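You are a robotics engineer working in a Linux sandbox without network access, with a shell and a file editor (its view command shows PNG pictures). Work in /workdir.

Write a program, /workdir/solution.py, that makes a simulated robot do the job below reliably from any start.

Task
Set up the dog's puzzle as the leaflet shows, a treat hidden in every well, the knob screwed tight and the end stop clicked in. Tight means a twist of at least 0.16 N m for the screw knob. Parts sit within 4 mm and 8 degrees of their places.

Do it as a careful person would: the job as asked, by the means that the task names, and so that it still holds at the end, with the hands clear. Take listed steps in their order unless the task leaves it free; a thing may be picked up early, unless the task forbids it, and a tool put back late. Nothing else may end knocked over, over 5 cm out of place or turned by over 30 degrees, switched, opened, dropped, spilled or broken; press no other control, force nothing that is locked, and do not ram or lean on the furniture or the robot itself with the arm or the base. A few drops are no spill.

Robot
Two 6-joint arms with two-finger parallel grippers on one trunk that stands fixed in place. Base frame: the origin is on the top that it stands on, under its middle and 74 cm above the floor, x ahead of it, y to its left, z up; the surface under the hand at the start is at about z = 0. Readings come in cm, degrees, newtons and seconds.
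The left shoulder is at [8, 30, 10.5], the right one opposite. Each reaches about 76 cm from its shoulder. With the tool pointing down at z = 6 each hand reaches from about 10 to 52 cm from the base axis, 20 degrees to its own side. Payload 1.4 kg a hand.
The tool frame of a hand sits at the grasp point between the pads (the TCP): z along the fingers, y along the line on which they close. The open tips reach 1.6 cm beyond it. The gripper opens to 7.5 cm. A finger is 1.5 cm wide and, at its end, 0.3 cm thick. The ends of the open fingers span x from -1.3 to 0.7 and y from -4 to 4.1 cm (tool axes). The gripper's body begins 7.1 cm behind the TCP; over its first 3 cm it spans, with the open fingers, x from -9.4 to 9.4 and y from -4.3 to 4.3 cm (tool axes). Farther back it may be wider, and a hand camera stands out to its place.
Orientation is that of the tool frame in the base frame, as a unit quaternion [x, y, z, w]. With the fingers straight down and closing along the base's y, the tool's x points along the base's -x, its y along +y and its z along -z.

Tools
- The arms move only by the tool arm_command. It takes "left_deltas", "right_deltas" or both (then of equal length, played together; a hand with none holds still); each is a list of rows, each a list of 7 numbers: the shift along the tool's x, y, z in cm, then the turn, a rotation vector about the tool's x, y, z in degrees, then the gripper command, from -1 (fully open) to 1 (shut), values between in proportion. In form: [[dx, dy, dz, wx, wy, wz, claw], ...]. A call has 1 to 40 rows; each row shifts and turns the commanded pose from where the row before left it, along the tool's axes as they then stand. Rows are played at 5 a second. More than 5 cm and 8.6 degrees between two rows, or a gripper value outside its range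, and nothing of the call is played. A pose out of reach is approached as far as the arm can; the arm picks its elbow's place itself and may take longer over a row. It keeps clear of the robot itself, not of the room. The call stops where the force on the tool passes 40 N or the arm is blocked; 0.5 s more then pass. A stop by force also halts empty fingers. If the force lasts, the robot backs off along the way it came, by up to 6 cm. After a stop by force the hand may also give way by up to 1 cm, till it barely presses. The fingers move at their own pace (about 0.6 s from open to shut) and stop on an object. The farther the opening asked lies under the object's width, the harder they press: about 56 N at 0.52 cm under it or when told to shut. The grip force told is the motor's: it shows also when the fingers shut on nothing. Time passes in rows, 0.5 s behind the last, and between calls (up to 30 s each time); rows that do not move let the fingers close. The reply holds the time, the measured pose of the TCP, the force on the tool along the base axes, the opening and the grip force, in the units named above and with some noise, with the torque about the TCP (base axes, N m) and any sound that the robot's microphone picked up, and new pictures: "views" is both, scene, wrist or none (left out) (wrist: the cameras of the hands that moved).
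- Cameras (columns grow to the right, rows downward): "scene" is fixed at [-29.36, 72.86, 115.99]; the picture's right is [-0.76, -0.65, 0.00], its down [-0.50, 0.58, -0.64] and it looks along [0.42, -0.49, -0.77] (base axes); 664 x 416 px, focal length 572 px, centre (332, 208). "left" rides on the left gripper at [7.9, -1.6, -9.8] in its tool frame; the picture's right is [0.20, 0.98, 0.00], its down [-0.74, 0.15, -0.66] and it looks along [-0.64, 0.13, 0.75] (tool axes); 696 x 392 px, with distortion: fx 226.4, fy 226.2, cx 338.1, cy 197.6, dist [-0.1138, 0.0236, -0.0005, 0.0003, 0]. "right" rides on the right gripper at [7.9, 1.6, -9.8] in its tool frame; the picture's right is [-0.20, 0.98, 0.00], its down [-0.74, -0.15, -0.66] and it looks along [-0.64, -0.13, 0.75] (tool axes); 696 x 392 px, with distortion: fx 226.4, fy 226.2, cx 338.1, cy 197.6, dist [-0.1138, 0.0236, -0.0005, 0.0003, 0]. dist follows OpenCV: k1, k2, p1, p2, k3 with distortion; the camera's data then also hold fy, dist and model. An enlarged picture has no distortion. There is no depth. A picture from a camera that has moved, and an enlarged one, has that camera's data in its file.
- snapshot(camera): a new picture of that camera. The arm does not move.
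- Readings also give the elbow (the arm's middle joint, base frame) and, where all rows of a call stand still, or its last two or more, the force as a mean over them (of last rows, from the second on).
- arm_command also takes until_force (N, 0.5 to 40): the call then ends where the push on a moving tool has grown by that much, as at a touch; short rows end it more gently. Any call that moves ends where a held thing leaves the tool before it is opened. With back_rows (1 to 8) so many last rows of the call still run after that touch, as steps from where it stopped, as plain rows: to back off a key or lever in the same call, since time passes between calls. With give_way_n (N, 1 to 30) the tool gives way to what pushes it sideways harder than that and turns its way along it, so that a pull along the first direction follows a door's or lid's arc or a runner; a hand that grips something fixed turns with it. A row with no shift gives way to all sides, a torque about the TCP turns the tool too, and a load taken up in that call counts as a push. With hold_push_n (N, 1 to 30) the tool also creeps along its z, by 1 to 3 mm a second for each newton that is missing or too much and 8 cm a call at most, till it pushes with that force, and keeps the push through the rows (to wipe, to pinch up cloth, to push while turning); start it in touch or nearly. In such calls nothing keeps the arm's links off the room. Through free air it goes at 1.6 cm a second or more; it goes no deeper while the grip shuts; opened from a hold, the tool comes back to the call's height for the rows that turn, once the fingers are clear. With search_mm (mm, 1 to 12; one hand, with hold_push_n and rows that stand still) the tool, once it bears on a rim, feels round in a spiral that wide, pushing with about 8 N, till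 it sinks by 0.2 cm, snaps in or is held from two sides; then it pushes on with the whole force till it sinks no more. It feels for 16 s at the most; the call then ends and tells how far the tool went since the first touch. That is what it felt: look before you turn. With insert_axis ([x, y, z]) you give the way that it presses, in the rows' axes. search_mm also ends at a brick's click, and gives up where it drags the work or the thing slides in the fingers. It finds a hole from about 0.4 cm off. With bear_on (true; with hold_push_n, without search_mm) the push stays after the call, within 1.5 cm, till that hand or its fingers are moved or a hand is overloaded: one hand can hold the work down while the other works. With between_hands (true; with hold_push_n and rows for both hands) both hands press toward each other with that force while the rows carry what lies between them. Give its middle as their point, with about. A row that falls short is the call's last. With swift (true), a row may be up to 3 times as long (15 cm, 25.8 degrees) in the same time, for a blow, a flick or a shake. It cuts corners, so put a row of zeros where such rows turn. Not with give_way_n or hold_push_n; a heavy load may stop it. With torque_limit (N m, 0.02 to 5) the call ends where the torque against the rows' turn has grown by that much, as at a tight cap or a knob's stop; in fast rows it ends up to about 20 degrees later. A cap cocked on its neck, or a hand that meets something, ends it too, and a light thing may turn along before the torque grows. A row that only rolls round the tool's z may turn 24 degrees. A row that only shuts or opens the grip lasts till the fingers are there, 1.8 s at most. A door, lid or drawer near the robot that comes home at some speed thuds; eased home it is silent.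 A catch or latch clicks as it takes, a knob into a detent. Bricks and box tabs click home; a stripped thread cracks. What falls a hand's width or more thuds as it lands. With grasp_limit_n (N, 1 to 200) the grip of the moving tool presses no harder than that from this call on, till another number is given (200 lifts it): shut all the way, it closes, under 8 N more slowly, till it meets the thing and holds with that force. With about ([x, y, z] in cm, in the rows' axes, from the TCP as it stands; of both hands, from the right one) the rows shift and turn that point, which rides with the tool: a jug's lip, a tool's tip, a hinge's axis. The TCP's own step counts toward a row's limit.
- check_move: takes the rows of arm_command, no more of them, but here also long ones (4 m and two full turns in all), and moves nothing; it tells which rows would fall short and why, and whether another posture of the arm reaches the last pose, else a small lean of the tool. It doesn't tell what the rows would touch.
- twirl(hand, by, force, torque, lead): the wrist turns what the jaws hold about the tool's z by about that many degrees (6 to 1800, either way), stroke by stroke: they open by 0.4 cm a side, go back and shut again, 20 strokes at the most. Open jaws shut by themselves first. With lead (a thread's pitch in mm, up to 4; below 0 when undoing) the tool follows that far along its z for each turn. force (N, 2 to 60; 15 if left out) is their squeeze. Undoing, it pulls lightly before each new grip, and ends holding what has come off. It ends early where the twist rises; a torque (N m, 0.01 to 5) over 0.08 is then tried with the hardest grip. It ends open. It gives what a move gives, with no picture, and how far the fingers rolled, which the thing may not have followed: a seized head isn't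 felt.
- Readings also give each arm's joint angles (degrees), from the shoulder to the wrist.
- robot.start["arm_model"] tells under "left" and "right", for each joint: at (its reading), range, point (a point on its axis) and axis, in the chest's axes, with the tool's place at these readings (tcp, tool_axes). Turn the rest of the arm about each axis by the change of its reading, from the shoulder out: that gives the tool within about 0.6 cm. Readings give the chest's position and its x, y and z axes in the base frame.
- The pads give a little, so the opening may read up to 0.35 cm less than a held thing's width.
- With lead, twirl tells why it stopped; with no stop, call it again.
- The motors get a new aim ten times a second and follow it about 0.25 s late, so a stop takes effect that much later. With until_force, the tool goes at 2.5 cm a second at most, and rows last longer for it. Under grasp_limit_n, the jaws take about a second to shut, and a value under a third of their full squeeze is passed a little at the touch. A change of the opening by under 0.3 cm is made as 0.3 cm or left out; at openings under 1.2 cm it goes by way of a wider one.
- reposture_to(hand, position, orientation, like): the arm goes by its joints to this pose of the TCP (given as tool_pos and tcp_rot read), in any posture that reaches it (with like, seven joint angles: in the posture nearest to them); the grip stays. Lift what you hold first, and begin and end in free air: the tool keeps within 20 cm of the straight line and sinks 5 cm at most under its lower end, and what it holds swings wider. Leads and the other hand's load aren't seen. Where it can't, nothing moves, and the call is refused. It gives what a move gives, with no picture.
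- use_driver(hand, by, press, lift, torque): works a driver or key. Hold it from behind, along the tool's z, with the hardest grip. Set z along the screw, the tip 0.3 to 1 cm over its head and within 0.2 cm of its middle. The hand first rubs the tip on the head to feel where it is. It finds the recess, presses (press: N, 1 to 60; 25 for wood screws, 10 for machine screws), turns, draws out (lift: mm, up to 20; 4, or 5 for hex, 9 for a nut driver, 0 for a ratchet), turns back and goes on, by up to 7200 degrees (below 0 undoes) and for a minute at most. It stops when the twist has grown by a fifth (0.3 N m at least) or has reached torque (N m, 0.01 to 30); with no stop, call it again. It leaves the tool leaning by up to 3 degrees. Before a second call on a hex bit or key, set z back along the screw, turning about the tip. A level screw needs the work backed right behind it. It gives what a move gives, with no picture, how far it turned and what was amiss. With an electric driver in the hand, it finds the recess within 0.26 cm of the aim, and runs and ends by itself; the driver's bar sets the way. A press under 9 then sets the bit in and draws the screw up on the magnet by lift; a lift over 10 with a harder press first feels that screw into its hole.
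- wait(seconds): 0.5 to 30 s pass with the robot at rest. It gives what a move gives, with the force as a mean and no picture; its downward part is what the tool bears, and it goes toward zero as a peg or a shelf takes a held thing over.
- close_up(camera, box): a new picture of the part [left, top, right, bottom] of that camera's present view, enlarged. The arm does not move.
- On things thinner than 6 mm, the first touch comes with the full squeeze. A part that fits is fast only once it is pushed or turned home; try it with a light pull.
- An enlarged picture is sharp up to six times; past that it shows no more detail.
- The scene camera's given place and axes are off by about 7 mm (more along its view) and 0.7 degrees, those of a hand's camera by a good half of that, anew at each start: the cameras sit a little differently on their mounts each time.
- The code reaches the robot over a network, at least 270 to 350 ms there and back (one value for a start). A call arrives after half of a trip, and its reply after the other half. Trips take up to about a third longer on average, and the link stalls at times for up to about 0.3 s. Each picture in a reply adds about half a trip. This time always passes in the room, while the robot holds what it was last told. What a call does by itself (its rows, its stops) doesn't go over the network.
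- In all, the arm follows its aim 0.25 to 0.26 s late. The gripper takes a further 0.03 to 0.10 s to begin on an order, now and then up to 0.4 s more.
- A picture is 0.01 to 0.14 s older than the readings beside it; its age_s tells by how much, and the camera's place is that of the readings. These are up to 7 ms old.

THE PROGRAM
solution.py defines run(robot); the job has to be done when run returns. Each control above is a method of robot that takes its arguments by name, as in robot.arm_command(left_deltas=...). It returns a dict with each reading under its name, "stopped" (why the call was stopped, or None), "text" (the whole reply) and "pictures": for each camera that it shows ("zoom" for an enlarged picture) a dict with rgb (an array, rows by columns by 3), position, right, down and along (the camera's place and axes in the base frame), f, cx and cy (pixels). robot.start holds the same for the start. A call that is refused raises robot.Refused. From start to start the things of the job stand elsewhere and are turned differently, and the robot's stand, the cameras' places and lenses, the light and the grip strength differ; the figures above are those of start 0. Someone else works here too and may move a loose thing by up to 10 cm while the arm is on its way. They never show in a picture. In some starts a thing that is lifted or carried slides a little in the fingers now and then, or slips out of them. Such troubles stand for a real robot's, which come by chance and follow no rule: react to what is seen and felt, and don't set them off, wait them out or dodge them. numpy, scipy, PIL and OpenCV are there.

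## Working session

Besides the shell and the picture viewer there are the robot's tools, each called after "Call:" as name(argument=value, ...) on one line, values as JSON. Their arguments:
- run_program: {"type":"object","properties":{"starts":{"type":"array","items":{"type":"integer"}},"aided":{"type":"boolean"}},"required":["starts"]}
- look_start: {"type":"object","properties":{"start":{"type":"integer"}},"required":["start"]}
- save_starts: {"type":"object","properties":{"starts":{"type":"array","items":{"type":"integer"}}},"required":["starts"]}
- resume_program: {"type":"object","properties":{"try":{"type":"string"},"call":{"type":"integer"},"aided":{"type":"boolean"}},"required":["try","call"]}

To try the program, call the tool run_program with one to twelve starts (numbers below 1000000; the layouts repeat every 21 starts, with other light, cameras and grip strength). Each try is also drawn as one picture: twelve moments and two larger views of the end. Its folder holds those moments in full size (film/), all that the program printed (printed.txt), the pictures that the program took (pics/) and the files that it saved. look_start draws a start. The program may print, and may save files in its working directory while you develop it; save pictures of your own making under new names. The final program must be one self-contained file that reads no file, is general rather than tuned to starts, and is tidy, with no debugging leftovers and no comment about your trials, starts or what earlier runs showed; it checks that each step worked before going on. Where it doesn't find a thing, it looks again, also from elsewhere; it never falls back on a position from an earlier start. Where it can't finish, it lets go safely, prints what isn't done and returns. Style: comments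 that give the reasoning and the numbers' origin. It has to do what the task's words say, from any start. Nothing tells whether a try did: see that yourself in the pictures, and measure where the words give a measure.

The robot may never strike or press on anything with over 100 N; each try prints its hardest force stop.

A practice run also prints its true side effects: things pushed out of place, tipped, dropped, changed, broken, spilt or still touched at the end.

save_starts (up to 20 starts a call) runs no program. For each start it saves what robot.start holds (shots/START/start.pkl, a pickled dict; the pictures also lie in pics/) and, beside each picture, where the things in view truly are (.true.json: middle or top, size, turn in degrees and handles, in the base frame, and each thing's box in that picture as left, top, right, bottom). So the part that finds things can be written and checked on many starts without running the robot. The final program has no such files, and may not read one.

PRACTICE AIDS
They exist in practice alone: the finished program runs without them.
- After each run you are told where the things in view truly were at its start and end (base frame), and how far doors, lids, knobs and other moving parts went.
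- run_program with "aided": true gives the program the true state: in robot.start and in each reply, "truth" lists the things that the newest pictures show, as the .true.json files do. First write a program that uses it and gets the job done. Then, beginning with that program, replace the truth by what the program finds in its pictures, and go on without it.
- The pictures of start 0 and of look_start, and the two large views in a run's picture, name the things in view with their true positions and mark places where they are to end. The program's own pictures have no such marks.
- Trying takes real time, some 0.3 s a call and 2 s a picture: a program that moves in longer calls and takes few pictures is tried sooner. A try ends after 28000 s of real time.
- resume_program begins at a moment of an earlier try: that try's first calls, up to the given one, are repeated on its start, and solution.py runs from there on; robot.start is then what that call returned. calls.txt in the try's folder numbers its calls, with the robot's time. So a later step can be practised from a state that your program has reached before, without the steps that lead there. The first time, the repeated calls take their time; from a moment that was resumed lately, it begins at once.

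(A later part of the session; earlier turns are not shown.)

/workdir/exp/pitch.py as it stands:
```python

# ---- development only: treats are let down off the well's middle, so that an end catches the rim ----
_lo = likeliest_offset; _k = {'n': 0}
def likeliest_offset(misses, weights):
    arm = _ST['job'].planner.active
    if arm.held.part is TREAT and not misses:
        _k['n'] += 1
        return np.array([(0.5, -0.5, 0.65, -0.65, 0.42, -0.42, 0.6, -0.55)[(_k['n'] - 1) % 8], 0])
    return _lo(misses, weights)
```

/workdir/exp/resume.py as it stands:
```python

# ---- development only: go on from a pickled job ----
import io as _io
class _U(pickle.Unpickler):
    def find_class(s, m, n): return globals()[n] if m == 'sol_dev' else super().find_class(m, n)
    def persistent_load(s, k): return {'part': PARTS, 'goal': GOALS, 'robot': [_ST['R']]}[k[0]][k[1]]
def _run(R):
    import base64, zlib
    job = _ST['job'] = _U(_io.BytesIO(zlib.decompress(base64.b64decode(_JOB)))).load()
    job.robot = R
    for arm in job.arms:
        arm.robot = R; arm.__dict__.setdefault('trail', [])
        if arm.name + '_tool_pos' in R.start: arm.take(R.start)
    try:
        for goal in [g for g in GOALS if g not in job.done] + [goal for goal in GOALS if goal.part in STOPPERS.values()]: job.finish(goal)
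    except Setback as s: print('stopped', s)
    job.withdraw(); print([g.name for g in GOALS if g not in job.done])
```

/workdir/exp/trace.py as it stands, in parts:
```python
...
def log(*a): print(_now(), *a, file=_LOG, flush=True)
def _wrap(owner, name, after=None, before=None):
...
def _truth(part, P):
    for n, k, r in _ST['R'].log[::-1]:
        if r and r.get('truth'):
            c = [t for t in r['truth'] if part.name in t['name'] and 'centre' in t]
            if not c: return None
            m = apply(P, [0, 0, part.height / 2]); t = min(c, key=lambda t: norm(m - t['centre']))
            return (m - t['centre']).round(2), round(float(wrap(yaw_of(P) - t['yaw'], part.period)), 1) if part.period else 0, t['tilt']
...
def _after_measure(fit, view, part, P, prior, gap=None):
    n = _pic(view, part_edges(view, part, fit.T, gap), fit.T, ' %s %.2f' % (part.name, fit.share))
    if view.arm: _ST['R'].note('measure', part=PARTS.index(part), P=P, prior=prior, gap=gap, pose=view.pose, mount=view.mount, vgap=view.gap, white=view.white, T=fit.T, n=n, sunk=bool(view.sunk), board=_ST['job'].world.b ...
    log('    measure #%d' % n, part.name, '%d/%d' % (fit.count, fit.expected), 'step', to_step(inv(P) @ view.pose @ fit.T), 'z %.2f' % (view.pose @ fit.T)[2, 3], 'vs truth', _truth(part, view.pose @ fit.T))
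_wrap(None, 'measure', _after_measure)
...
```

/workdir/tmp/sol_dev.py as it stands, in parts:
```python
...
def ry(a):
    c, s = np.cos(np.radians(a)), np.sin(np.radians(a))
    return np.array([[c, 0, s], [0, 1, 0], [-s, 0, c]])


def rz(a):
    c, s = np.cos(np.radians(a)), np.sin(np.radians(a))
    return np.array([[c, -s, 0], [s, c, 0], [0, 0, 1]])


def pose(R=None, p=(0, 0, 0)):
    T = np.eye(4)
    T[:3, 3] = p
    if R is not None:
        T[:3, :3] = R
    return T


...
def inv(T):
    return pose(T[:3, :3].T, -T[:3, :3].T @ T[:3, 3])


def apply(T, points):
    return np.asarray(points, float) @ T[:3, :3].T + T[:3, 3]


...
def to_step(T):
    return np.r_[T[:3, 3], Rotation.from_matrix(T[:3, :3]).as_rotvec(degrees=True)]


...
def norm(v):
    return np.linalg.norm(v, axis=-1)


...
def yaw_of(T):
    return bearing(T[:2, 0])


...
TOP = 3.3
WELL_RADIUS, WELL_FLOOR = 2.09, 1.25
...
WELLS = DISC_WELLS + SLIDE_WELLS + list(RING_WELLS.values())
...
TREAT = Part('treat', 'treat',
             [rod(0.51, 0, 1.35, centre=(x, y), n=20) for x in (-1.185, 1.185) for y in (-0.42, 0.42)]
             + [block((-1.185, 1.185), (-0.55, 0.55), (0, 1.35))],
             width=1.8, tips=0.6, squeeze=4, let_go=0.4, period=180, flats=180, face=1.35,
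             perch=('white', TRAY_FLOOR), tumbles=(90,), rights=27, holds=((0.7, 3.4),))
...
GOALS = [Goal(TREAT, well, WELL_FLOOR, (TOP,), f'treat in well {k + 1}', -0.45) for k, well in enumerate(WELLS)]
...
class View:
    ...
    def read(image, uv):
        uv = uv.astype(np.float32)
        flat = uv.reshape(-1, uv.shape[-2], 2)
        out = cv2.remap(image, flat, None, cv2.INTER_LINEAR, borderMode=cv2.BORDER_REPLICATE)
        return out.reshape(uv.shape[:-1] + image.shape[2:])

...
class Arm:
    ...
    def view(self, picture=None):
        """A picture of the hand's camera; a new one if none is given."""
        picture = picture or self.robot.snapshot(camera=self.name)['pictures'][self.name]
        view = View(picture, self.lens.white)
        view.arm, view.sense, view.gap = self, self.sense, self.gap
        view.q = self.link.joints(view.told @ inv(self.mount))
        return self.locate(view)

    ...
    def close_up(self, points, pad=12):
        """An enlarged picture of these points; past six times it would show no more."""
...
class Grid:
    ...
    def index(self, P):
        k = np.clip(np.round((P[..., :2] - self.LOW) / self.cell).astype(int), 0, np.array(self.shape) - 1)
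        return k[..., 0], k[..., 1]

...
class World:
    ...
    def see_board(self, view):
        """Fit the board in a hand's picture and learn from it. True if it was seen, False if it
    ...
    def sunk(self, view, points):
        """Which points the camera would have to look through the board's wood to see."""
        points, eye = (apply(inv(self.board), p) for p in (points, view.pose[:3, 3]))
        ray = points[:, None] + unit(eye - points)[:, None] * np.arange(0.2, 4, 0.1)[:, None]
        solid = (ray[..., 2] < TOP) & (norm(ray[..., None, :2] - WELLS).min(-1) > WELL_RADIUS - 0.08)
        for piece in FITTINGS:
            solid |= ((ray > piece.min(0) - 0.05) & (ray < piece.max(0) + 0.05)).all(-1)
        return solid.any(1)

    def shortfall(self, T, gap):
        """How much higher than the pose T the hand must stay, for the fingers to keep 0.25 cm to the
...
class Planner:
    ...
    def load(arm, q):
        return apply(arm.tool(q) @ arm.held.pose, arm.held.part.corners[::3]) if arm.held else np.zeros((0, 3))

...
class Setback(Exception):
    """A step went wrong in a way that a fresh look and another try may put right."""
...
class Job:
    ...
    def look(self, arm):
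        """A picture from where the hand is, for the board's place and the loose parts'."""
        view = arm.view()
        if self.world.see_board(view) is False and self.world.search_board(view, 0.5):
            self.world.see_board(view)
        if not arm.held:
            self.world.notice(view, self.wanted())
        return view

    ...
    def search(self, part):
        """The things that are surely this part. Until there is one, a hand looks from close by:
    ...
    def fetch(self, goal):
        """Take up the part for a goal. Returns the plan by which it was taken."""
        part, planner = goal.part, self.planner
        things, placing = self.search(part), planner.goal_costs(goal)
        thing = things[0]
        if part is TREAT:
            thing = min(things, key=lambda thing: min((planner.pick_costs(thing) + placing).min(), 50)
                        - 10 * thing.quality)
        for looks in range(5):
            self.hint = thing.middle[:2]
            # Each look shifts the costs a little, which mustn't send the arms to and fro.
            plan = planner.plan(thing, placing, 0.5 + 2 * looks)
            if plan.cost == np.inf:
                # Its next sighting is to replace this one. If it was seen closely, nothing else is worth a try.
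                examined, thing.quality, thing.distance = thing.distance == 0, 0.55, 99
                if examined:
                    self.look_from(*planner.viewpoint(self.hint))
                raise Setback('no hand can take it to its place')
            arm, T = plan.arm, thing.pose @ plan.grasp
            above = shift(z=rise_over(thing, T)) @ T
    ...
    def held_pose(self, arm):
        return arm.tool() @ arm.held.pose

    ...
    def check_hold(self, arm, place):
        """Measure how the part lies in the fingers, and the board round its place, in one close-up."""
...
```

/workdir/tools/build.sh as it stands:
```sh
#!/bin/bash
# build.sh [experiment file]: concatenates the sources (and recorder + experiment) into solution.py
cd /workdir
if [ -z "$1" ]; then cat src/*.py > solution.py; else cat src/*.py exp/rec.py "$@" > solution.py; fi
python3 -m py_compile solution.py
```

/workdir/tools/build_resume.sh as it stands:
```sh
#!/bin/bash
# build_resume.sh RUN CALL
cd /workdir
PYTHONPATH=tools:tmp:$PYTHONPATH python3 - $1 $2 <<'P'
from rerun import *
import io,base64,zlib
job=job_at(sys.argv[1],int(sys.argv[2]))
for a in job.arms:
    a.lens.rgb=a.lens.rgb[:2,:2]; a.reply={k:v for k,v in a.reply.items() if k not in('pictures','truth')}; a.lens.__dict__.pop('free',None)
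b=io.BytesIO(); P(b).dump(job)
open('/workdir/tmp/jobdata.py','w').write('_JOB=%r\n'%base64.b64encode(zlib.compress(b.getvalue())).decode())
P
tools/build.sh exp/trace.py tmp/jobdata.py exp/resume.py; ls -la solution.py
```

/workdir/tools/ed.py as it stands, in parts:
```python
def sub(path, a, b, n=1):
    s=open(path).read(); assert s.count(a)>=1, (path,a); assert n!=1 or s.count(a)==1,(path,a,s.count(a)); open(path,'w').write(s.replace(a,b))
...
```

View /workdir/tmp/a.png

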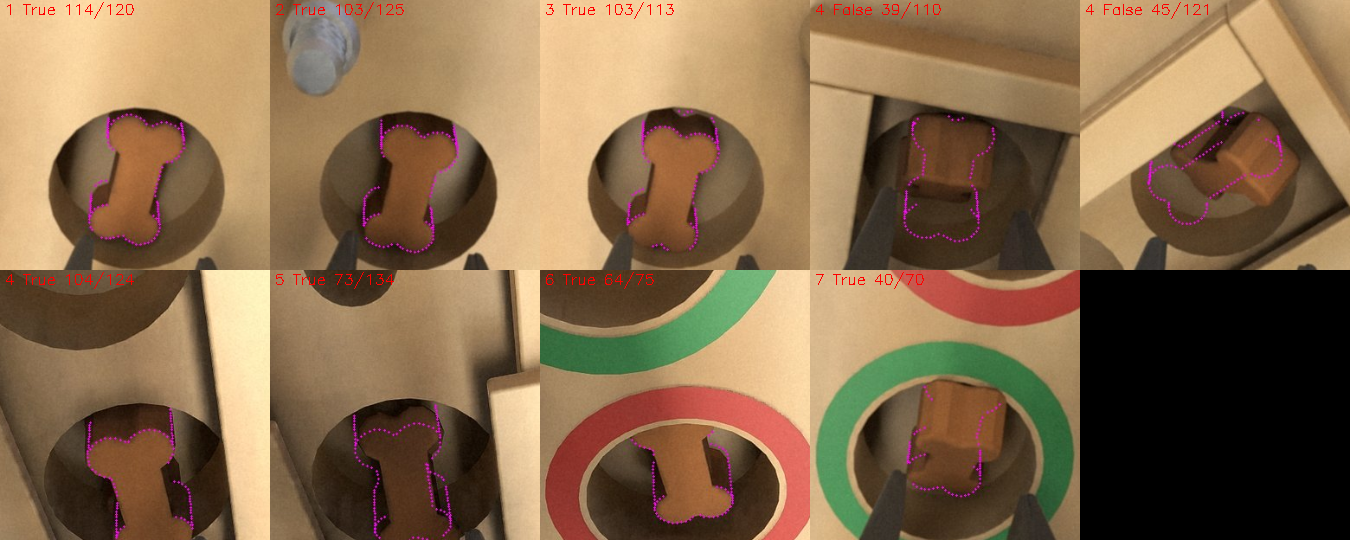

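```bash
cd /workdir && ls runs/037_start64/pics | grep png | sed -n 20,70p | tr '\n' ' '; grep -n "close_up\|snapshot" runs/037_start64/calls.txt | head -60 | cut -d: -f2 | tr '\n' ';'
```

```text
031_left.png 034_left.png 037_left.png 040_left.png 045_right.png 048_right.png 051_right.png 054_right.png 058_left.png 059_zoom.png 067_left.png 068_zoom.png 079_left.png 080_zoom.png 083_left.png 084_zoom.png 093_left.png 094_zoom.png 105_left.png 106_zoom.png 109_left.png 110_zoom.png 119_left.png 120_zoom.png 127_left.png 128_zoom.png 131_left.png 132_zoom.png 138_left.png 140_zoom.png 149_left.png 150_zoom.png 154_right.png 155_zoom.png 165_right.png 166_zoom.png 177_right.png 178_zoom.png 182_left.png 183_zoom.png 191_left.png 192_zoom.png 203_left.png 204_zoom.png 208_right.png 209_zoom.png 215_right.png 216_zoom.png 227_right.png 228_zoom.png 230_right.png 20 97.8 s snapshot;22 108.0 s snapshot;24 116.3 s snapshot;26 126.6 s snapshot;29 143.5 s snapshot;31 153.0 s snapshot;33 163.0 s snapshot;35 172.8 s snapshot;38 191.5 s snapshot;39 194.2 s close_up;45 210.6 s snapshot;46 211.1 s close_up;56 225.1 s snapshot;57 227.1 s close_up;59 236.4 s snapshot;60 238.4 s close_up;68 256.0 s snapshot;69 256.6 s close_up;79 270.3 s snapshot;80 272.7 s close_up;82 281.0 s snapshot;83 283.8 s close_up;91 302.3 s snapshot;92 302.8 s close_up;99 313.2 s snapshot;100 315.9 s close_up;102 324.3 s snapshot;103 326.2 s close_up;109 341.3 s snapshot;110 341.9 s close_up;119 354.4 s snapshot;120 357.9 s close_up;123 373.5 s snapshot;124 375.1 s close_up;133 393.6 s snapshot;134 394.2 s close_up;144 409.2 s snapshot;145 412.6 s close_up;148 431.3 s snapshot;149 433.7 s close_up;157 452.4 s snapshot;158 452.9 s close_up;168 466.8 s snapshot;169 469.7 s close_up;172 484.1 s snapshot;173 485.6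 s close_up;179 499.5 s snapshot;180 500.1 s close_up;190 514.3 s snapshot;191 517.2 s close_up;193 522.8 s snapshot;194 524.3 s close_up;200 537.6 s snapshot;201 538.3 s close_up;211 552.6 s snapshot;212 555.2 s close_up;214 560.5 s snapshot;215 562.5 s close_up;225 581.1 s snapshot;226 581.8 s close_up;
```

```bash
cd /workdir && python3 - <<'P'
import cv2,numpy as np
ims=[cv2.imread('runs/037_start64/pics/%03d_zoom.png'%k) for k in (155,166,178,150)]
cv2.imwrite('tmp/a.png',np.vstack([np.hstack(ims[:2]),np.hstack(ims[2:])]))
P
cat > solution.py <<'P'
import numpy as np
def run(robot):
    print({k:v for k,v in robot.start.items() if 'right_' in k or k=='time'})
    r=robot.close_up(camera='right', box=[240,170,440,283])
    r=robot.snapshot(camera='right')
P
```

```text
(no output)
```

View /workdir/tmp/a.png

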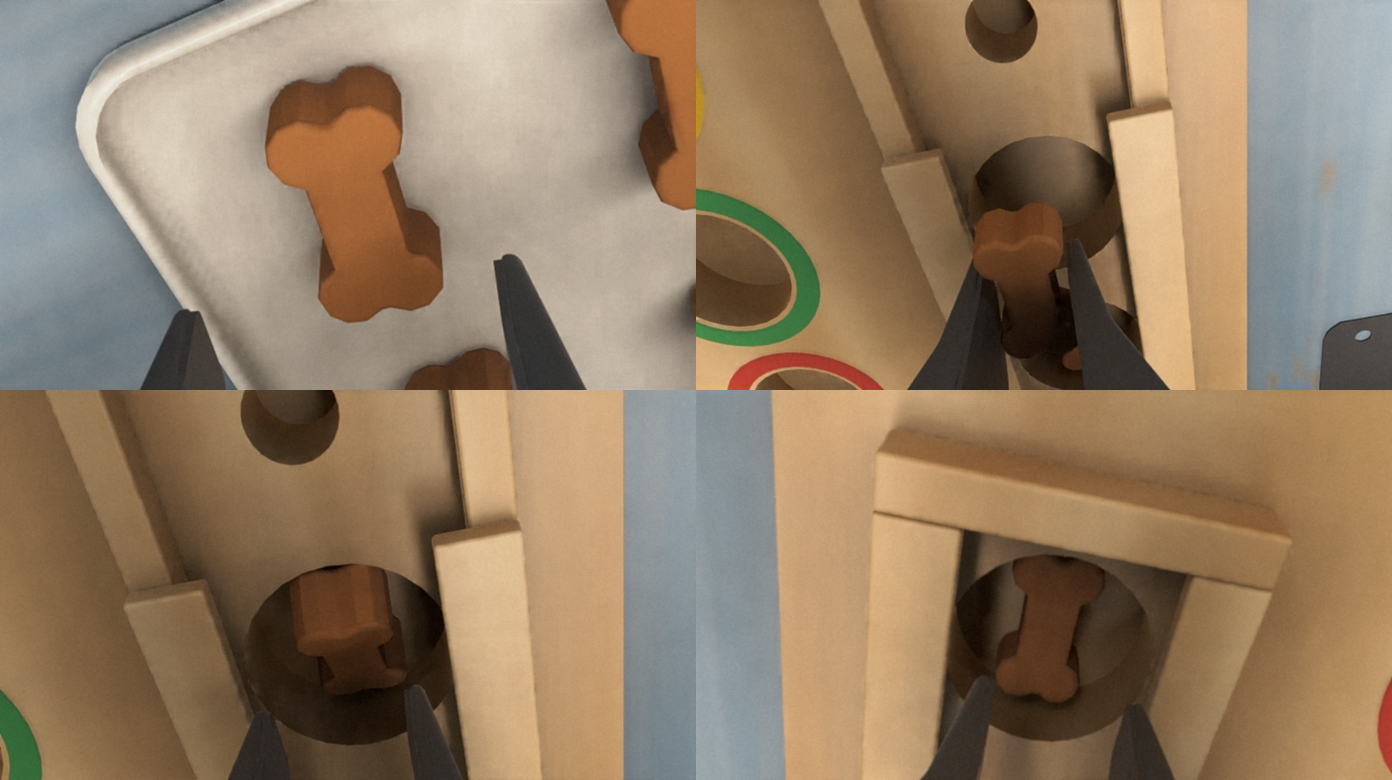

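Call:
resume_program(try="037_start64", call=140)

```text
start 64: the program ran to its end; ended at 405 s after 2 calls; force stops 0; side effects: puzzle treat is still touched; picture: runs/039_start64/film.png
truly, at the start (base frame, cm): dog puzzle board middle [23.2, 19.7, 3.9], turned -92.0 degrees; bone shaped treat middle [15.7, -6.0, 1.1], turned -2.0 degrees; bone shaped treat middle [15.7, -10.9, 1.1], turned 3.0 degrees; bone shaped treat middle [15.6, -15.8, 1.1], turned -5.0 degrees; bone shaped treat middle [21.1, -6.0, 1.1], turned 8.0 degrees; bone shaped treat middle [21.1, -10.9, 1.1], turned 1.0 degrees; bone shaped treat middle [21.0, -15.8, 1.1], turned 2.0 degrees; red stopper middle [33.1, -16.7, 2.0], turned 157.0 degrees; green stopper middle [2.9, 13.7, 2.0], turned 126.0 degrees; yellow stopper middle [28.3, -34.0, 2.0], turned -153.0 degrees; blue slide middle [28.2, 51.1, 1.6], turned -164.0 degrees; orange slide middle [37.6, 44.8, 1.6], turned -14.0 degrees; spacer ring middle [39.8, 24.7, 2.3], turned -100.0 degrees; puzzle disc middle [13.3, 55.5, 1.4], turned -160.0 degrees; locking peg middle [37.5, 13.6, 2.3], turned -57.0 degrees; screw knob middle [36.6, -3.7, 1.0], turned -16.0 degrees
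truly, at the end (base frame, cm): dog puzzle board middle [23.2, 19.7, 3.9], turned -92.0 degrees; bone shaped treat middle [20.9, 25.2, 1.9], turned -93.0 degrees; bone shaped treat middle [18.2, 9.9, 3.9], turned 89.0 degrees; bone shaped treat middle [21.2, 33.3, 1.9], turned 91.0 degrees; bone shaped treat middle [18.3, 16.0, 1.9], turned -92.0 degrees; bone shaped treat middle [21.0, -15.8, 1.1], turned 2.0 degrees; bone shaped treat middle [21.0, -20.7, 1.1], turned 1.0 degrees; red stopper middle [33.1, -16.7, 2.0], turned 157.0 degrees; green stopper middle [2.9, 13.7, 2.0], turned 126.0 degrees; yellow stopper middle [28.3, -34.0, 2.0], turned -153.0 degrees; blue slide middle [28.2, 51.1, 1.6], turned -164.0 degrees; orange slide middle [37.6, 44.8, 1.6], turned -14.0 degrees; spacer ring middle [39.8, 24.7, 2.3], turned -100.0 degrees; puzzle disc middle [13.3, 55.5, 1.4], turned -160.0 degrees; locking peg middle [37.5, 13.6, 2.3], turned -57.0 degrees; screw knob middle [36.6, -3.7, 1.0], turned -16.0 degrees
{'time': 403.5, 'right_tool_pos': [17.42, 10.62, 5.36], 'right_tcp_rot': [-0.697, 0.717, 0.017, 0.003], 'right_contact_force': [0.1, -1.1, -1.2], 'right_torque': [0.0, 0.01, 0.03], 'right_finger_gap': 1.87, 'right_grasp_force': 5.5, 'right_joint angles': [75.1, 45.2, 0.0, 57.7, 75.8, 88.6, -13.3], 'right_elbow': [11.29, -10.0, 29.08]}
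```

```bash
cd /workdir && ls runs/039_start64/pics && python3 - <<'P'
import cv2,numpy as np,glob
f=sorted(glob.glob('runs/039_start64/pics/*.png'))
ims=[cv2.imread(x) for x in f[-2:]]
h=max(i.shape[0] for i in ims)
ims=[cv2.copyMakeBorder(i,0,h-i.shape[0],0,0,0) for i in ims]
cv2.imwrite('tmp/a.png',np.hstack(ims))
P
```

```text
174_zoom.json
174_zoom.png
175_right.json
175_right.png
```

View /workdir/tmp/a.png

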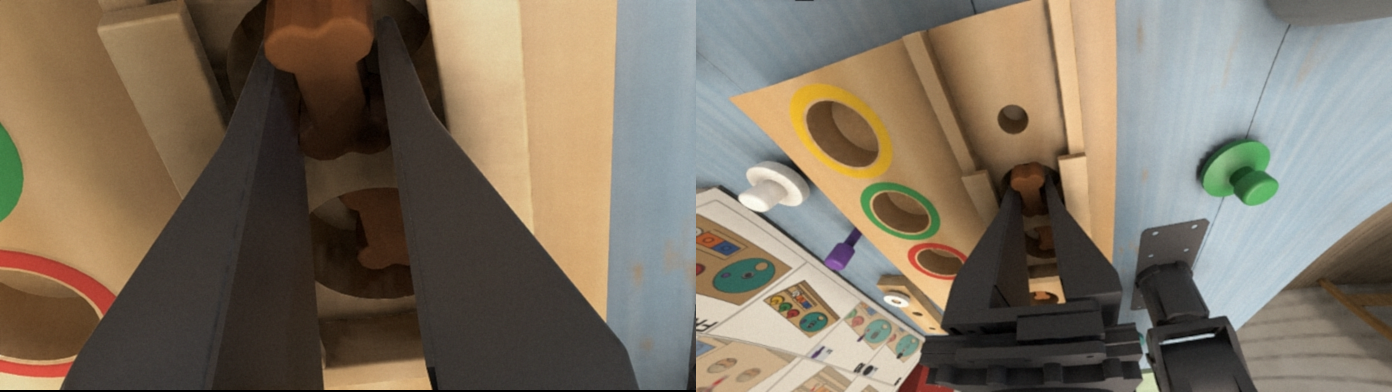

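```bash
cd /workdir && ls -d runs/*/log.pkl | cut -d/ -f2 | tail -30 | tr '\n' ' '; python3 - <<'P'
import re,glob,numpy as np
v=[]
for f in sorted(glob.glob('runs/0[23]*/dbg.txt')):
    if '038_' in f: continue
    goal=None; last=None
    for l in open(f):
        m=re.search(r'GOAL (.*)',l)
        if m: goal=m.group(1)
        m=re.search(r'sink to 2.40 got ([\d.]+)',l)
        if m and goal and goal.startswith('treat'): v.append((float(m.group(1)),goal[-1],f.split('/')[1]))
a=np.array([x[0] for x in v]); print(len(a)); print(np.histogram(a,np.arange(1.8,3.4,0.1)))
print([x for x in v if x[0]>2.65])
P
for r in 030_start25 030_start28 030_start29 030_start30 030_start38 030_start40; do grep -m1 GOAL runs/$r/dbg.txt; done; cat tools/ed.py
```

```text
022_start34 023_start34 024_start34 025_start34 026_start22 026_start23 026_start26 026_start27 026_start31 026_start32 026_start35 026_start37 027_start35 028_start35 029_start0 029_start2 029_start5 029_start8 030_start21 030_start24 030_start25 030_start28 030_start29 030_start30 030_start38 030_start40 033_start21 035_start43 036_start43 038_start43 269
(array([  0,   0,   0,   3,  20,  46, 104,  57,  25,   8,   2,   2,   0,
         1,   1]), array([1.8, 1.9, 2. , 2.1, 2.2, 2.3, 2.4, 2.5, 2.6, 2.7, 2.8, 2.9, 3. ,
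       3.1, 3.2, 3.3]))
[(2.73, '1', '020_start13'), (2.72, '2', '020_start13'), (2.66, '3', '020_start13'), (2.83, '6', '020_start14'), (2.71, '8', '020_start14'), (3.22, '7', '020_start15'), (2.67, '5', '020_start19'), (2.71, '4', '022_start14'), (3.18, '8', '022_start15'), (2.91, '7', '022_start16'), (2.74, '7', '026_start22'), (2.74, '2', '026_start23'), (2.7, '4', '026_start26'), (2.88, '8', '026_start32'), (2.67, '1', '026_start35'), (2.91, '8', '026_start37'), (2.67, '1', '029_start0'), (2.66, '2', '030_start21'), (2.69, '1', '030_start28'), (2.75, '7', '030_start40'), (2.79, '8', '036_start43')]
[35 174] GOAL treat in well 1
[35 171] GOAL treat in well 1
[36 171] GOAL treat in well 1
[35 169] GOAL treat in well 1
[35 175] GOAL treat in well 1
[35 175] GOAL treat in well 1
def sub(path, a, b, n=1):
    s=open(path).read(); assert s.count(a)>=1, (path,a); assert n!=1 or s.count(a)==1,(path,a,s.count(a)); open(path,'w').write(s.replace(a,b))
def cut(path, a, b, new):
    s=open(path).read(); i=s.index(a); j=s.index(b,i); open(path,'w').write(s[:i]+new+s[j:])
A,B,C,D,E,F,G=['/workdir/src/'+n for n in('a_geom.py','b_parts.py','c_vision.py','d_arm.py','e_world.py','f_plan.py','g_job.py')]
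T='/workdir/exp/trace.py'
```

```bash
cd /workdir && cp -r src /tmp/src_before_pitch && PYTHONPATH=tools:$PYTHONPATH python3 - <<'P'
from ed import *
sub(E,"""        solid = (ray[..., 2] < TOP) & (norm(ray[..., None, :2] - WELLS).min(-1) > WELL_RADIUS - 0.08)
""","""        solid = (np.abs(ray) < [19, 10, TOP]).all(-1)
        solid &= norm(ray[..., None, :2] - WELLS).min(-1) > WELL_RADIUS - 0.08
""")
sub(G,"""        self.world.see_board(view)
        tool = view.pose @ inv(view.mount)
""","""        self.world.see_board(view)
        view.sunk = partial(self.world.sunk, view)
        tool = view.pose @ inv(view.mount)
""")
P
cat > exp/inwell.py <<'P'

# ---- development only: log a look at the held treat inside the well, stop after the treats ----
_en = Job.enter
def _enter(job, arm, goal):
    P = _en(job, arm, goal)
    if goal.part is TREAT:
        keep = arm.held.pose.copy(); z0 = job.held_pose(arm)[2, 3]
        try:
            job.check_hold(arm, goal.pose)
            L = inv(job.world.board) @ job.held_pose(arm)
            ends = apply(L, [[-1.7, 0, 0], [1.7, 0, 0]])
            log('INWELL', goal.name, 'foot %.2f' % z0, 'ends', ends[:, 2], 'off', L[:2, 3] - goal.spot, 'in hand', to_step(inv(keep) @ arm.held.pose))
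        except Setback as s: log('INWELL', goal.name, 'foot %.2f' % z0, 'FAIL')
        arm.held.pose = keep
    return P
Job.enter = _enter
del GOALS[8:]
P
sed -i 's/^del GOALS\[8:\]$//' exp/inwell.py && cat >> exp/inwell.py <<'P'
_fin = Job.finish
Job.finish = lambda job, goal: _fin(job, goal) if goal.part is TREAT else None
P
tools/build_resume.sh 030_start25 35 && cat exp/inwell.py >> solution.py
```

```text
ended Stop() 36
-rw-r--r-- 1 agent agent 888316 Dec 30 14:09 solution.py
```

Call:
resume_program(try="030_start25", call=35)

```text
start 25: the program ran to its end; ended at 528 s after 182 calls; force stops 0; side effects: none; picture: runs/040_start25/film.png
truly, at the start (base frame, cm): dog puzzle board middle [22.4, -20.3, 3.9], turned -89.0 degrees; bone shaped treat middle [17.3, -45.4, 1.1], turned -2.0 degrees; bone shaped treat middle [17.3, -50.3, 1.1], turned 4.0 degrees; bone shaped treat middle [17.3, -55.2, 1.1], turned -4.0 degrees; bone shaped treat middle [17.3, -60.1, 1.1], turned -7.0 degrees; bone shaped treat middle [22.7, -50.3, 1.1], turned 1.0 degrees; bone shaped treat middle [22.7, -55.2, 1.1], turned 3.0 degrees; bone shaped treat middle [22.7, -60.1, 1.1], turned 1.0 degrees; red stopper middle [-0.8, -45.2, 2.0], turned -44.0 degrees; green stopper middle [40.5, -37.5, 2.0], turned -32.0 degrees; yellow stopper middle [33.6, -71.4, 2.0], turned -141.0 degrees; blue slide middle [40.3, 0.9, 1.6], turned 156.0 degrees; orange slide middle [49.9, 12.5, 1.6], turned -59.0 degrees; spacer ring middle [42.0, -19.6, 2.3], turned -72.0 degrees; puzzle disc middle [17.1, 12.0, 1.4], turned 64.0 degrees; locking peg middle [38.6, -25.8, 2.3], turned 51.0 degrees
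truly, at the end (base frame, cm): dog puzzle board middle [22.4, -20.3, 3.9], turned -89.0 degrees; bone shaped treat middle [19.8, -6.7, 1.9], turned 91.0 degrees; bone shaped treat middle [27.7, -35.5, 1.9], turned -89.0 degrees; bone shaped treat middle [17.8, -30.1, 1.9], turned 91.0 degrees; bone shaped treat middle [27.6, -23.5, 1.9], turned 95.0 degrees; bone shaped treat middle [19.9, -14.4, 1.9], turned 91.0 degrees; bone shaped treat middle [26.9, -10.5, 1.9], turned 91.0 degrees; bone shaped treat middle [17.5, -24.7, 1.9], turned 86.0 degrees; bone shaped treat middle [27.9, -29.6, 1.9], turned -86.0 degrees; red stopper middle [-0.8, -45.2, 2.0], turned -44.0 degrees; green stopper middle [40.5, -37.5, 2.0], turned -32.0 degrees; yellow stopper middle [33.6, -71.4, 2.0], turned -141.0 degrees; blue slide middle [40.3, 0.9, 1.6], turned 156.0 degrees; orange slide middle [49.9, 12.5, 1.6], turned -59.0 degrees; spacer ring middle [42.0, -19.6, 2.3], turned -72.0 degrees; puzzle disc middle [17.1, 12.0, 1.4], turned 64.0 degrees
['red stopper', 'green stopper', 'yellow stopper', 'blue slide', 'orange slide', 'end stop', 'spacer ring', 'disc', 'screw knob', 'locking peg']
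```

```bash
cd /workdir && cat > tools/inwell.py <<'P'
import sys,re,cv2,numpy as np
ims=[]
for run in sys.argv[1:]:
    L=open(f'/workdir/runs/{run}/dbg.txt').read().split('\n')
    for i,l in enumerate(L):
        if 'INWELL' in l:
            m=[x for x in L[:i] if 'measure #' in x]
            hov,now=m[-2],m[-1]
            n=int(re.search(r'#(\d+)',now).group(1))
            print(l[l.index('INWELL')+16:], '| hover',re.search(r'\d+/\d+',hov).group(0),'well',re.search(r'\d+/\d+',now).group(0))
            im=cv2.imread(f'/workdir/runs/{run}/dbg/{n:03d}.jpg'); h,w=im.shape[:2]
            ims.append(cv2.resize(im[:, w//2-h//2:w//2+h//2],(330,330)))
        if 'SETBACK' in l: print(l)
while len(ims)%4: ims.append(ims[0]*0)
cv2.imwrite('/workdir/tmp/a.png',np.vstack([np.hstack(ims[k:k+4]) for k in range(0,len(ims),4)]))
P
python3 tools/inwell.py 040_start25; tools/build_resume.sh 035_start43 35 && cat exp/inwell.py exp/pitch.py >> solution.py
```

```text
well 1 foot 2.54 ends [2.52 2.51] off [0.04 0.02] in hand [-0.05  0.03 -0.03  0.02 -0.01  0.64] | hover 81/86 well 62/71
well 2 foot 2.47 ends [2.54 2.5 ] off [-0.03 -0.11] in hand [-0.07  0.02  0.05  0.04  0.54 -0.19] | hover 67/78 well 59/66
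well 3 foot 2.64 ends [2.58 2.6 ] off [-0.02 -0.13] in hand [-0.03  0.02 -0.05  0.04 -0.18 -0.37] | hover 74/82 well 57/60
well 4 foot 2.44 ends [2.36 2.37] off [ 0.   -0.12] in hand [ 0.01  0.04 -0.07  0.05 -0.12  0.8 ] | hover 73/87 well 61/73
well 5 foot 2.38 ends [2.37 2.36] off [-0.02  0.03] in hand [-0.05  0.03 -0.02  0.05  0.34  0.72] | hover 82/108 well 74/96
well 6 foot 2.39 ends [2.38 2.38] off [0.03 0.07] in hand [ 0.08 -0.02 -0.02 -0.05  0.    0.69] | hover 79/92 well 51/58
well 7 foot 2.45 ends [2.42 2.41] off [-0.02  0.04] in hand [-0.04  0.01 -0.04  0.    0.07  0.03] | hover 71/89 well 54/72
well 8 foot 2.39 ends [2.41 2.4 ] off [-0.18 -0.11] in hand [-0.09  0.02  0.01  0.01 -0.05  0.11] | hover 76/87 well 50/66
-rw-r--r-- 1 agent agent 883320 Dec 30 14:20 solution.py
```

View /workdir/tmp/a.png

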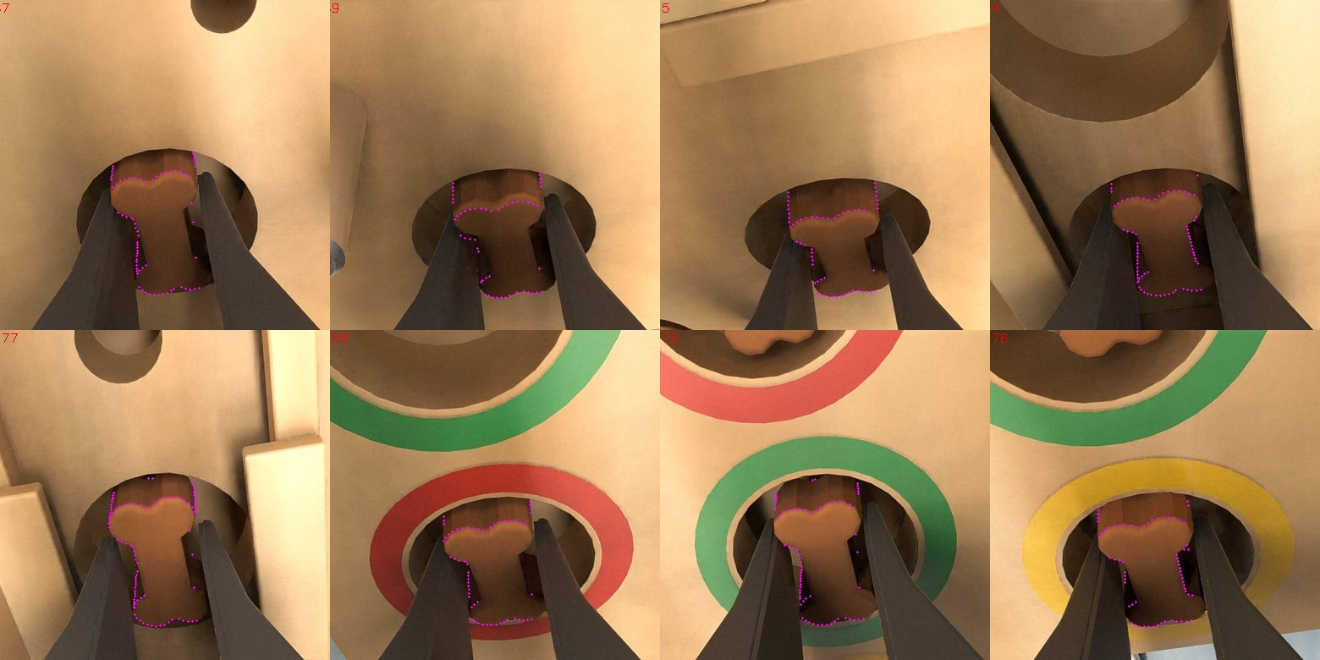

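Call:
resume_program(try="035_start43", call=35)

```text
start 43: the program ran to its end; ended at 576 s after 204 calls; force stops 0; side effects: none; picture: runs/041_start43/film.png
truly, at the start (base frame, cm): dog puzzle board middle [23.2, 19.7, 3.9], turned -92.0 degrees; bone shaped treat middle [15.7, -6.0, 1.1], turned -2.0 degrees; bone shaped treat middle [15.7, -10.9, 1.1], turned 3.0 degrees; bone shaped treat middle [15.6, -15.8, 1.1], turned -5.0 degrees; bone shaped treat middle [15.6, -20.7, 1.1], turned -8.0 degrees; bone shaped treat middle [21.1, -6.0, 1.1], turned 8.0 degrees; bone shaped treat middle [21.1, -10.9, 1.1], turned 1.0 degrees; bone shaped treat middle [21.0, -15.8, 1.1], turned 2.0 degrees; bone shaped treat middle [21.0, -20.7, 1.1], turned 1.0 degrees; red stopper middle [33.1, -16.7, 2.0], turned 157.0 degrees; green stopper middle [2.9, 13.7, 2.0], turned 126.0 degrees; yellow stopper middle [28.3, -34.0, 2.0], turned -153.0 degrees; blue slide middle [28.2, 51.1, 1.6], turned -164.0 degrees; orange slide middle [37.6, 44.8, 1.6], turned -14.0 degrees; spacer ring middle [39.8, 24.7, 2.3], turned -100.0 degrees; puzzle disc middle [13.3, 55.5, 1.4], turned -160.0 degrees
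truly, at the end (base frame, cm): dog puzzle board middle [23.2, 19.7, 3.9], turned -92.0 degrees; bone shaped treat middle [21.0, 25.1, 1.9], turned -92.0 degrees; bone shaped treat middle [27.7, 29.5, 1.9], turned -89.0 degrees; bone shaped treat middle [28.2, 17.0, 2.8], turned -96.0 degrees; bone shaped treat middle [28.0, 10.5, 1.9], turned 87.0 degrees; bone shaped treat middle [18.2, 10.2, 1.9], turned -92.0 degrees; bone shaped treat middle [21.0, 33.8, 1.9], turned 89.0 degrees; bone shaped treat middle [28.0, 4.3, 1.9], turned 89.0 degrees; bone shaped treat middle [18.3, 15.9, 1.9], turned 88.0 degrees; red stopper middle [33.1, -16.7, 2.0], turned 157.0 degrees; green stopper middle [2.9, 13.7, 2.0], turned 126.0 degrees; yellow stopper middle [28.3, -34.0, 2.0], turned -153.0 degrees; blue slide middle [28.2, 51.1, 1.6], turned -164.0 degrees; orange slide middle [37.6, 44.8, 1.6], turned -14.0 degrees; spacer ring middle [39.8, 24.7, 2.3], turned -100.0 degrees; puzzle disc middle [13.3, 55.5, 1.4], turned -160.0 degrees
Setback with the treat in well 5: it isn't where it was.
['red stopper', 'green stopper', 'yellow stopper', 'blue slide', 'orange slide', 'end stop', 'spacer ring', 'disc', 'screw knob', 'locking peg']
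```

```bash
cd /workdir && python3 tools/inwell.py 041_start43; grep "SEAT\|RIM" runs/041_start43/dbg.txt | cut -c1-140; grep -B3 INWELL runs/041_start43/dbg.txt | grep "measure\|blend" | cut -c1-150
```

```text
well 1 foot 2.72 ends [2.22 3.11] off [0.71 0.12] in hand [  0.25   0.02  -0.06  -0.15 -15.4   -0.36] | hover 68/87 well 65/88
well 2 foot 2.38 ends [2.38 2.37] off [-0.4  -0.16] in hand [-0.   -0.01 -0.01 -0.02  0.18  0.53] | hover 76/98 well 75/96
well 3 foot 2.37 ends [2.44 2.41] off [ 0.52 -0.05] in hand [-0.13 -0.02  0.05  0.01  0.4  -0.16] | hover 68/97 well 66/92
well 4 foot 2.23 ends [2.21 2.21] off [ 0.14 -0.05] in hand [-0.01  0.   -0.02  0.01 -0.3  -0.17] | hover 72/81 well 50/67
[104 376] SETBACK it isn't where it was
well 5 foot 2.60 ends [2.54 2.59] off [0.56 0.02] in hand [ 0.04 -0.02 -0.04 -0.03 -0.46 -0.06] | hover 65/90 well 65/92
well 6 foot 2.83 ends [3.3  2.62] off [-0.63  0.05] in hand [-0.34 -0.    0.13  0.17 11.75 -0.5 ] | hover 62/89 well 75/87
well 7 foot 2.52 ends [2.52 2.54] off [0.02 0.  ] in hand [ 0.07  0.01  0.01  0.01  0.01 -0.13] | hover 61/73 well 55/67
well 8 foot 2.44 ends [2.42 2.43] off [-0.54  0.  ] in hand [ 0.01  0.   -0.01 -0.01 -0.35  0.68] | hover 71/88 well 74/92
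[19 214]     RIM treat 3.3 missed 0 IN [0.47 0.1 ]
[26 222]     SEAT treat in well 1 True [0.05 0.45 0.13 0.76 0.92 2.82]
[43 261]     RIM treat 3.3 missed 0 IN [-0.41 -0.16]
[50 268]     SEAT treat in well 2 True [0.13 0.22 0.07 1.05 0.61 0.59]
[67 306]     RIM treat 3.3 missed 0 IN [ 0.65 -0.03]
[74 313]     SEAT treat in well 3 True [0.37 0.02 0.01 0.19 0.21 0.13]
[95 361]     RIM treat 3.3 missed 1 [-0.63 -0.15] IN [ 0.14 -0.05]
[102 367]     SEAT treat in well 4 True [0.09 0.15 0.08 1.53 0.49 0.13]
[124 423]     RIM treat 3.3 missed 0 IN [0.51 0.03]
[131 430]     SEAT treat in well 5 True [0.21 0.01 0.02 0.17 0.25 0.13]
[146 467]     RIM treat 3.3 missed 0 IN [-0.29  0.05]
[153 473]     SEAT treat in well 6 True [0.62 0.15 0.11 0.43 0.21 0.72]
[173 519]     RIM treat 3.3 missed 1 [0.52 0.04] IN [-0.05 -0.  ]
[180 526]     SEAT treat in well 7 True [0.23 0.13 0.02 0.48 1.81 1.35]
[196 558]     RIM treat 3.3 missed 0 IN [-0.53  0.  ]
[203 564]     SEAT treat in well 8 True [0.36 0.05 0.01 0.67 0.63 0.4 ]
[20 214]     measure #4 treat 65/88 step [  0.26   0.02  -0.08  -0.15 -15.76  -0.36] z 2.64 vs truth None
[20 214]     blend [ 0.2   0.    0.01 -0.02 -2.94 -0.41] surprise 184.9
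[20 214]     blend [  0.25   0.02  -0.06  -0.15 -15.4   -0.36] surprise 5.2
[44 261]     measure #9 treat 75/96 step [-0.01 -0.01 -0.   -0.17  0.96  0.55] z 2.38 vs truth None
[44 261]     blend [-0.   -0.01 -0.01 -0.02  0.18  0.53] surprise 0.8
[68 306]     measure #13 treat 66/92 step [-0.3  -0.06  0.3   0.31  1.92 -0.18] z 2.61 vs truth None
[68 306]     blend [-0.13 -0.02  0.05  0.01  0.4  -0.16] surprise 9.5
[96 361]     measure #17 treat 50/67 step [ 0.04 -0.01 -0.07 -0.04 -1.7  -0.16] z 2.17 vs truth None
[96 361]     blend [-0.01  0.   -0.02  0.01 -0.3  -0.17] surprise 2.3
[125 423]     measure #21 treat 65/92 step [ 0.12  0.   -0.16 -0.18 -2.47 -0.08] z 2.45 vs truth None
[125 423]     blend [ 0.04 -0.02 -0.04 -0.03 -0.46 -0.06] surprise 5.9
[147 467]     measure #25 treat 75/87 step [-0.36 -0.    0.15  0.09 11.99 -0.54] z 2.95 vs truth None
[147 467]     blend [-0.17  0.02  0.02  0.04  2.38 -0.75] surprise 115.7
[147 467]     blend [-0.34 -0.    0.13  0.17 11.75 -0.5 ] surprise 3.1
[174 519]     measure #29 treat 55/67 step [ 0.18 -0.01  0.12 -0.08  0.08 -0.18] z 2.64 vs truth None
[174 519]     blend [ 0.07  0.01  0.01  0.01  0.01 -0.13] surprise 1.7
[197 558]     measure #33 treat 74/92 step [ 0.03 -0.   -0.04 -0.21 -1.85  0.72] z 2.36 vs truth None
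[197 558]     blend [ 0.01  0.   -0.01 -0.01 -0.35  0.68] surprise 2.8
```

View /workdir/tmp/a.png

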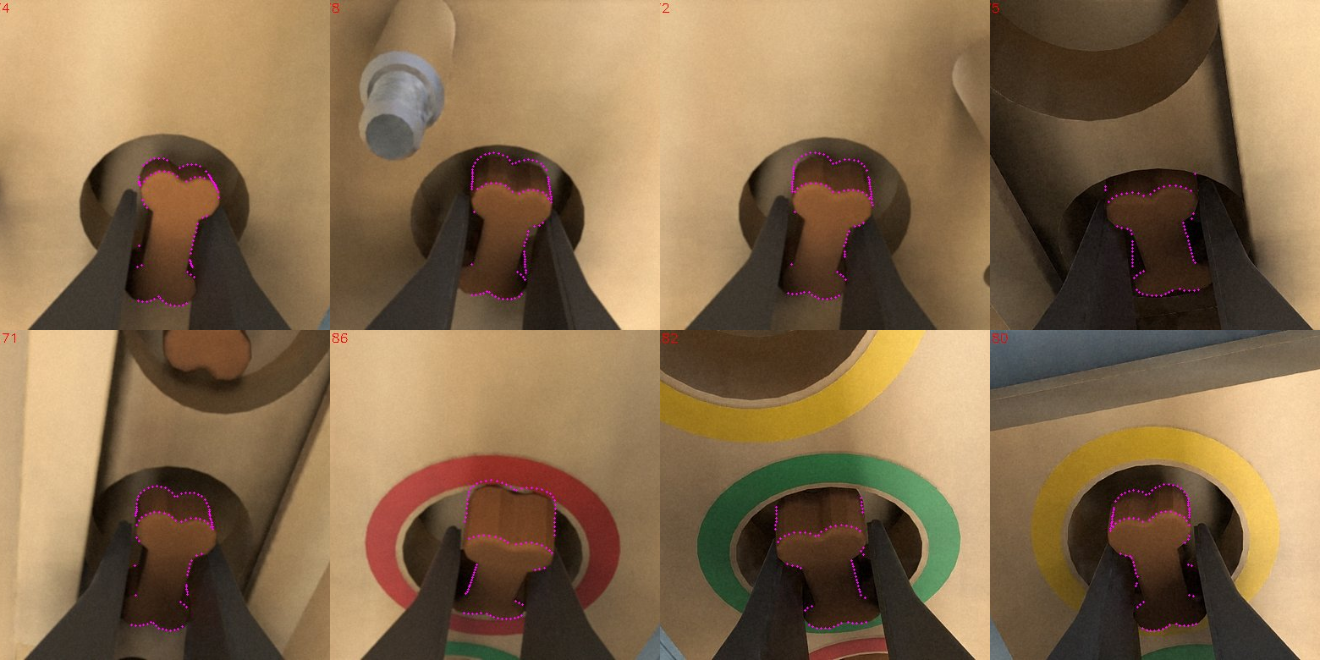

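```bash
cd /workdir && PYTHONPATH=tools:$PYTHONPATH python3 - <<'P'
from ed import *
sub(G,"""        if part is TREAT:
            foot += self.world.shortfall(""","""        if part is TREAT:
            # In so light a grip, an end that catches on the rim swings up instead of stopping the hand.
            # Let go like that, the treat may stand up in the well.
            self.check_hold(arm, goal.pose)
            if apply(self.held_pose(arm), part.corners[part.corners[:, 2] == 0])[:, 2].max() > TOP - 0.4:
                raise Setback('it has caught on the rim')
            foot += self.world.shortfall(""")
P
cat > exp/bias.py <<'P'

# ---- development only (aided): believed minus true place of the held treat, in the tool's axes; stop after the treats ----
def _after_hold(view, job, arm, place):
    if arm.held.part is TREAT:
        P = job.held_pose(arm); t = _truth(TREAT, P)
        b = next(t for n, k, r in _ST['R'].log[::-1] if r and r.get('truth') for t in r['truth'] if 'board' in t['name'])
        if t:
            mine = apply(job.world.board, place[:3, 3]); true = apply(pose(rz(b['yaw']), [*b['centre'][:2], 0]), place[:3, 3])
            R = rz(yaw_of(arm.tool() @ pose(ry(180))) + 180)
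            log('BIAS', arm.name, 'z %.1f' % P[2, 3], 'treat', t[0] @ R, 'well', (mine - true) @ R, 'rel', (t[0] - mine + true) @ R, 'tilt', t[2], 'in hand', arm.held.pose[:3, 3])
_wrap(Job, 'check_hold', _after_hold)
_fin = Job.finish
Job.finish = lambda job, goal: _fin(job, goal) if goal.part is TREAT else None
P
python3 - <<'P'
import json,glob
f=glob.glob('/workdir/shots/*/pics/*scene*.true.json')[0]
print(json.load(open(f))[:2] if isinstance(json.load(open(f)),list) else str(json.load(open(f)))[:800])
P
tools/build_resume.sh 030_start28 35 && cat exp/bias.py >> solution.py
```

```text
{'time_s': 0.0, 'things': [{'name': 'dog puzzle board', 'centre': [28.5, -15.0, 3.9], 'size': [38.0, 20.0, 7.9], 'yaw': -90.0, 'tilt': 0, 'foot_top_z': [0.0, 7.9], 'box': [242, 149, 395, 284]}, {'name': 'bone shaped treat', 'centre': [21.8, -40.6, 1.1], 'size': [3.4, 1.9, 1.4], 'yaw': -2.0, 'tilt': 0, 'foot_top_z': [0.4, 1.8], 'box': [389, 158, 402, 169]}, {'name': 'bone shaped treat', 'centre': [21.8, -45.5, 1.1], 'size': [3.4, 1.9, 1.4], 'yaw': 4.0, 'tilt': 0, 'foot_top_z': [0.4, 1.8], 'box': [397, 148, 411, 158]}, {'name': 'bone shaped treat', 'centre': [21.8, -50.4, 1.1], 'size': [3.4, 1.9, 1.4], 'yaw': -4.0, 'tilt': 0, 'foot_top_z': [0.4, 1.8], 'box': [406, 138, 419, 149]}, {'name': 'bone shaped treat', 'centre': [21.8, -55.3, 1.1], 'size': [3.4, 1.9, 1.4], 'yaw': -8.0, 'tilt': 0, 'fo
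ended Stop() 36
-rw-r--r-- 1 agent agent 875333 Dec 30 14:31 solution.py
```

Call:
resume_program(try="030_start28", call=35, aided=true)

```text
start 28: the program ran to its end; ended at 510 s after 176 calls; force stops 1, the hardest at 40 N; side effects: none; picture: runs/042_start28/film.png
truly, at the start (base frame, cm): dog puzzle board middle [25.2, -11.2, 3.9], turned -87.0 degrees; bone shaped treat middle [17.8, -41.0, 1.1], turned -27.0 degrees; bone shaped treat middle [15.7, -45.5, 1.1], turned -21.0 degrees; bone shaped treat middle [13.6, -49.9, 1.1], turned -29.0 degrees; bone shaped treat middle [11.5, -54.3, 1.1], turned -33.0 degrees; bone shaped treat middle [22.7, -43.4, 1.1], turned -17.0 degrees; bone shaped treat middle [20.6, -47.8, 1.1], turned -24.0 degrees; bone shaped treat middle [18.5, -52.2, 1.1], turned -23.0 degrees; bone shaped treat middle [16.4, -56.6, 1.1], turned -24.0 degrees; red stopper middle [48.6, -46.9, 2.0], turned -177.0 degrees; green stopper middle [34.1, -43.2, 2.0], turned 47.0 degrees; yellow stopper middle [45.3, -55.1, 2.0], turned -143.0 degrees; blue slide middle [59.5, 17.0, 1.6], turned 78.0 degrees; orange slide middle [44.9, 2.9, 1.6], turned 96.0 degrees; spacer ring middle [41.2, -16.8, 2.3], turned -94.0 degrees; puzzle disc middle [26.5, 23.8, 1.4], turned -28.0 degrees
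truly, at the end (base frame, cm): dog puzzle board middle [25.2, -11.2, 3.9], turned -87.0 degrees; bone shaped treat middle [31.0, -26.8, 1.9], turned 96.0 degrees; bone shaped treat middle [29.2, -1.4, 1.9], turned 93.0 degrees; bone shaped treat middle [20.5, -15.6, 1.9], turned 93.0 degrees; bone shaped treat middle [22.4, -5.3, 1.9], turned 92.0 degrees; bone shaped treat middle [30.8, -20.3, 1.9], turned 93.0 degrees; bone shaped treat middle [30.6, -13.9, 1.9], turned 93.0 degrees; bone shaped treat middle [22.0, 2.4, 1.9], turned 93.0 degrees; bone shaped treat middle [20.9, -20.9, 1.9], turned 92.0 degrees; red stopper middle [48.6, -46.9, 2.0], turned -177.0 degrees; green stopper middle [34.1, -43.2, 2.0], turned 47.0 degrees; yellow stopper middle [45.3, -55.1, 2.0], turned -143.0 degrees; blue slide middle [59.5, 17.0, 1.6], turned 78.0 degrees; orange slide middle [44.9, 2.9, 1.6], turned 96.0 degrees; spacer ring middle [41.2, -16.8, 2.3], turned -94.0 degrees; puzzle disc middle [26.5, 23.8, 1.4], turned -28.0 degrees
['red stopper', 'green stopper', 'yellow stopper', 'blue slide', 'orange slide', 'end stop', 'spacer ring', 'disc', 'screw knob', 'locking peg']
```

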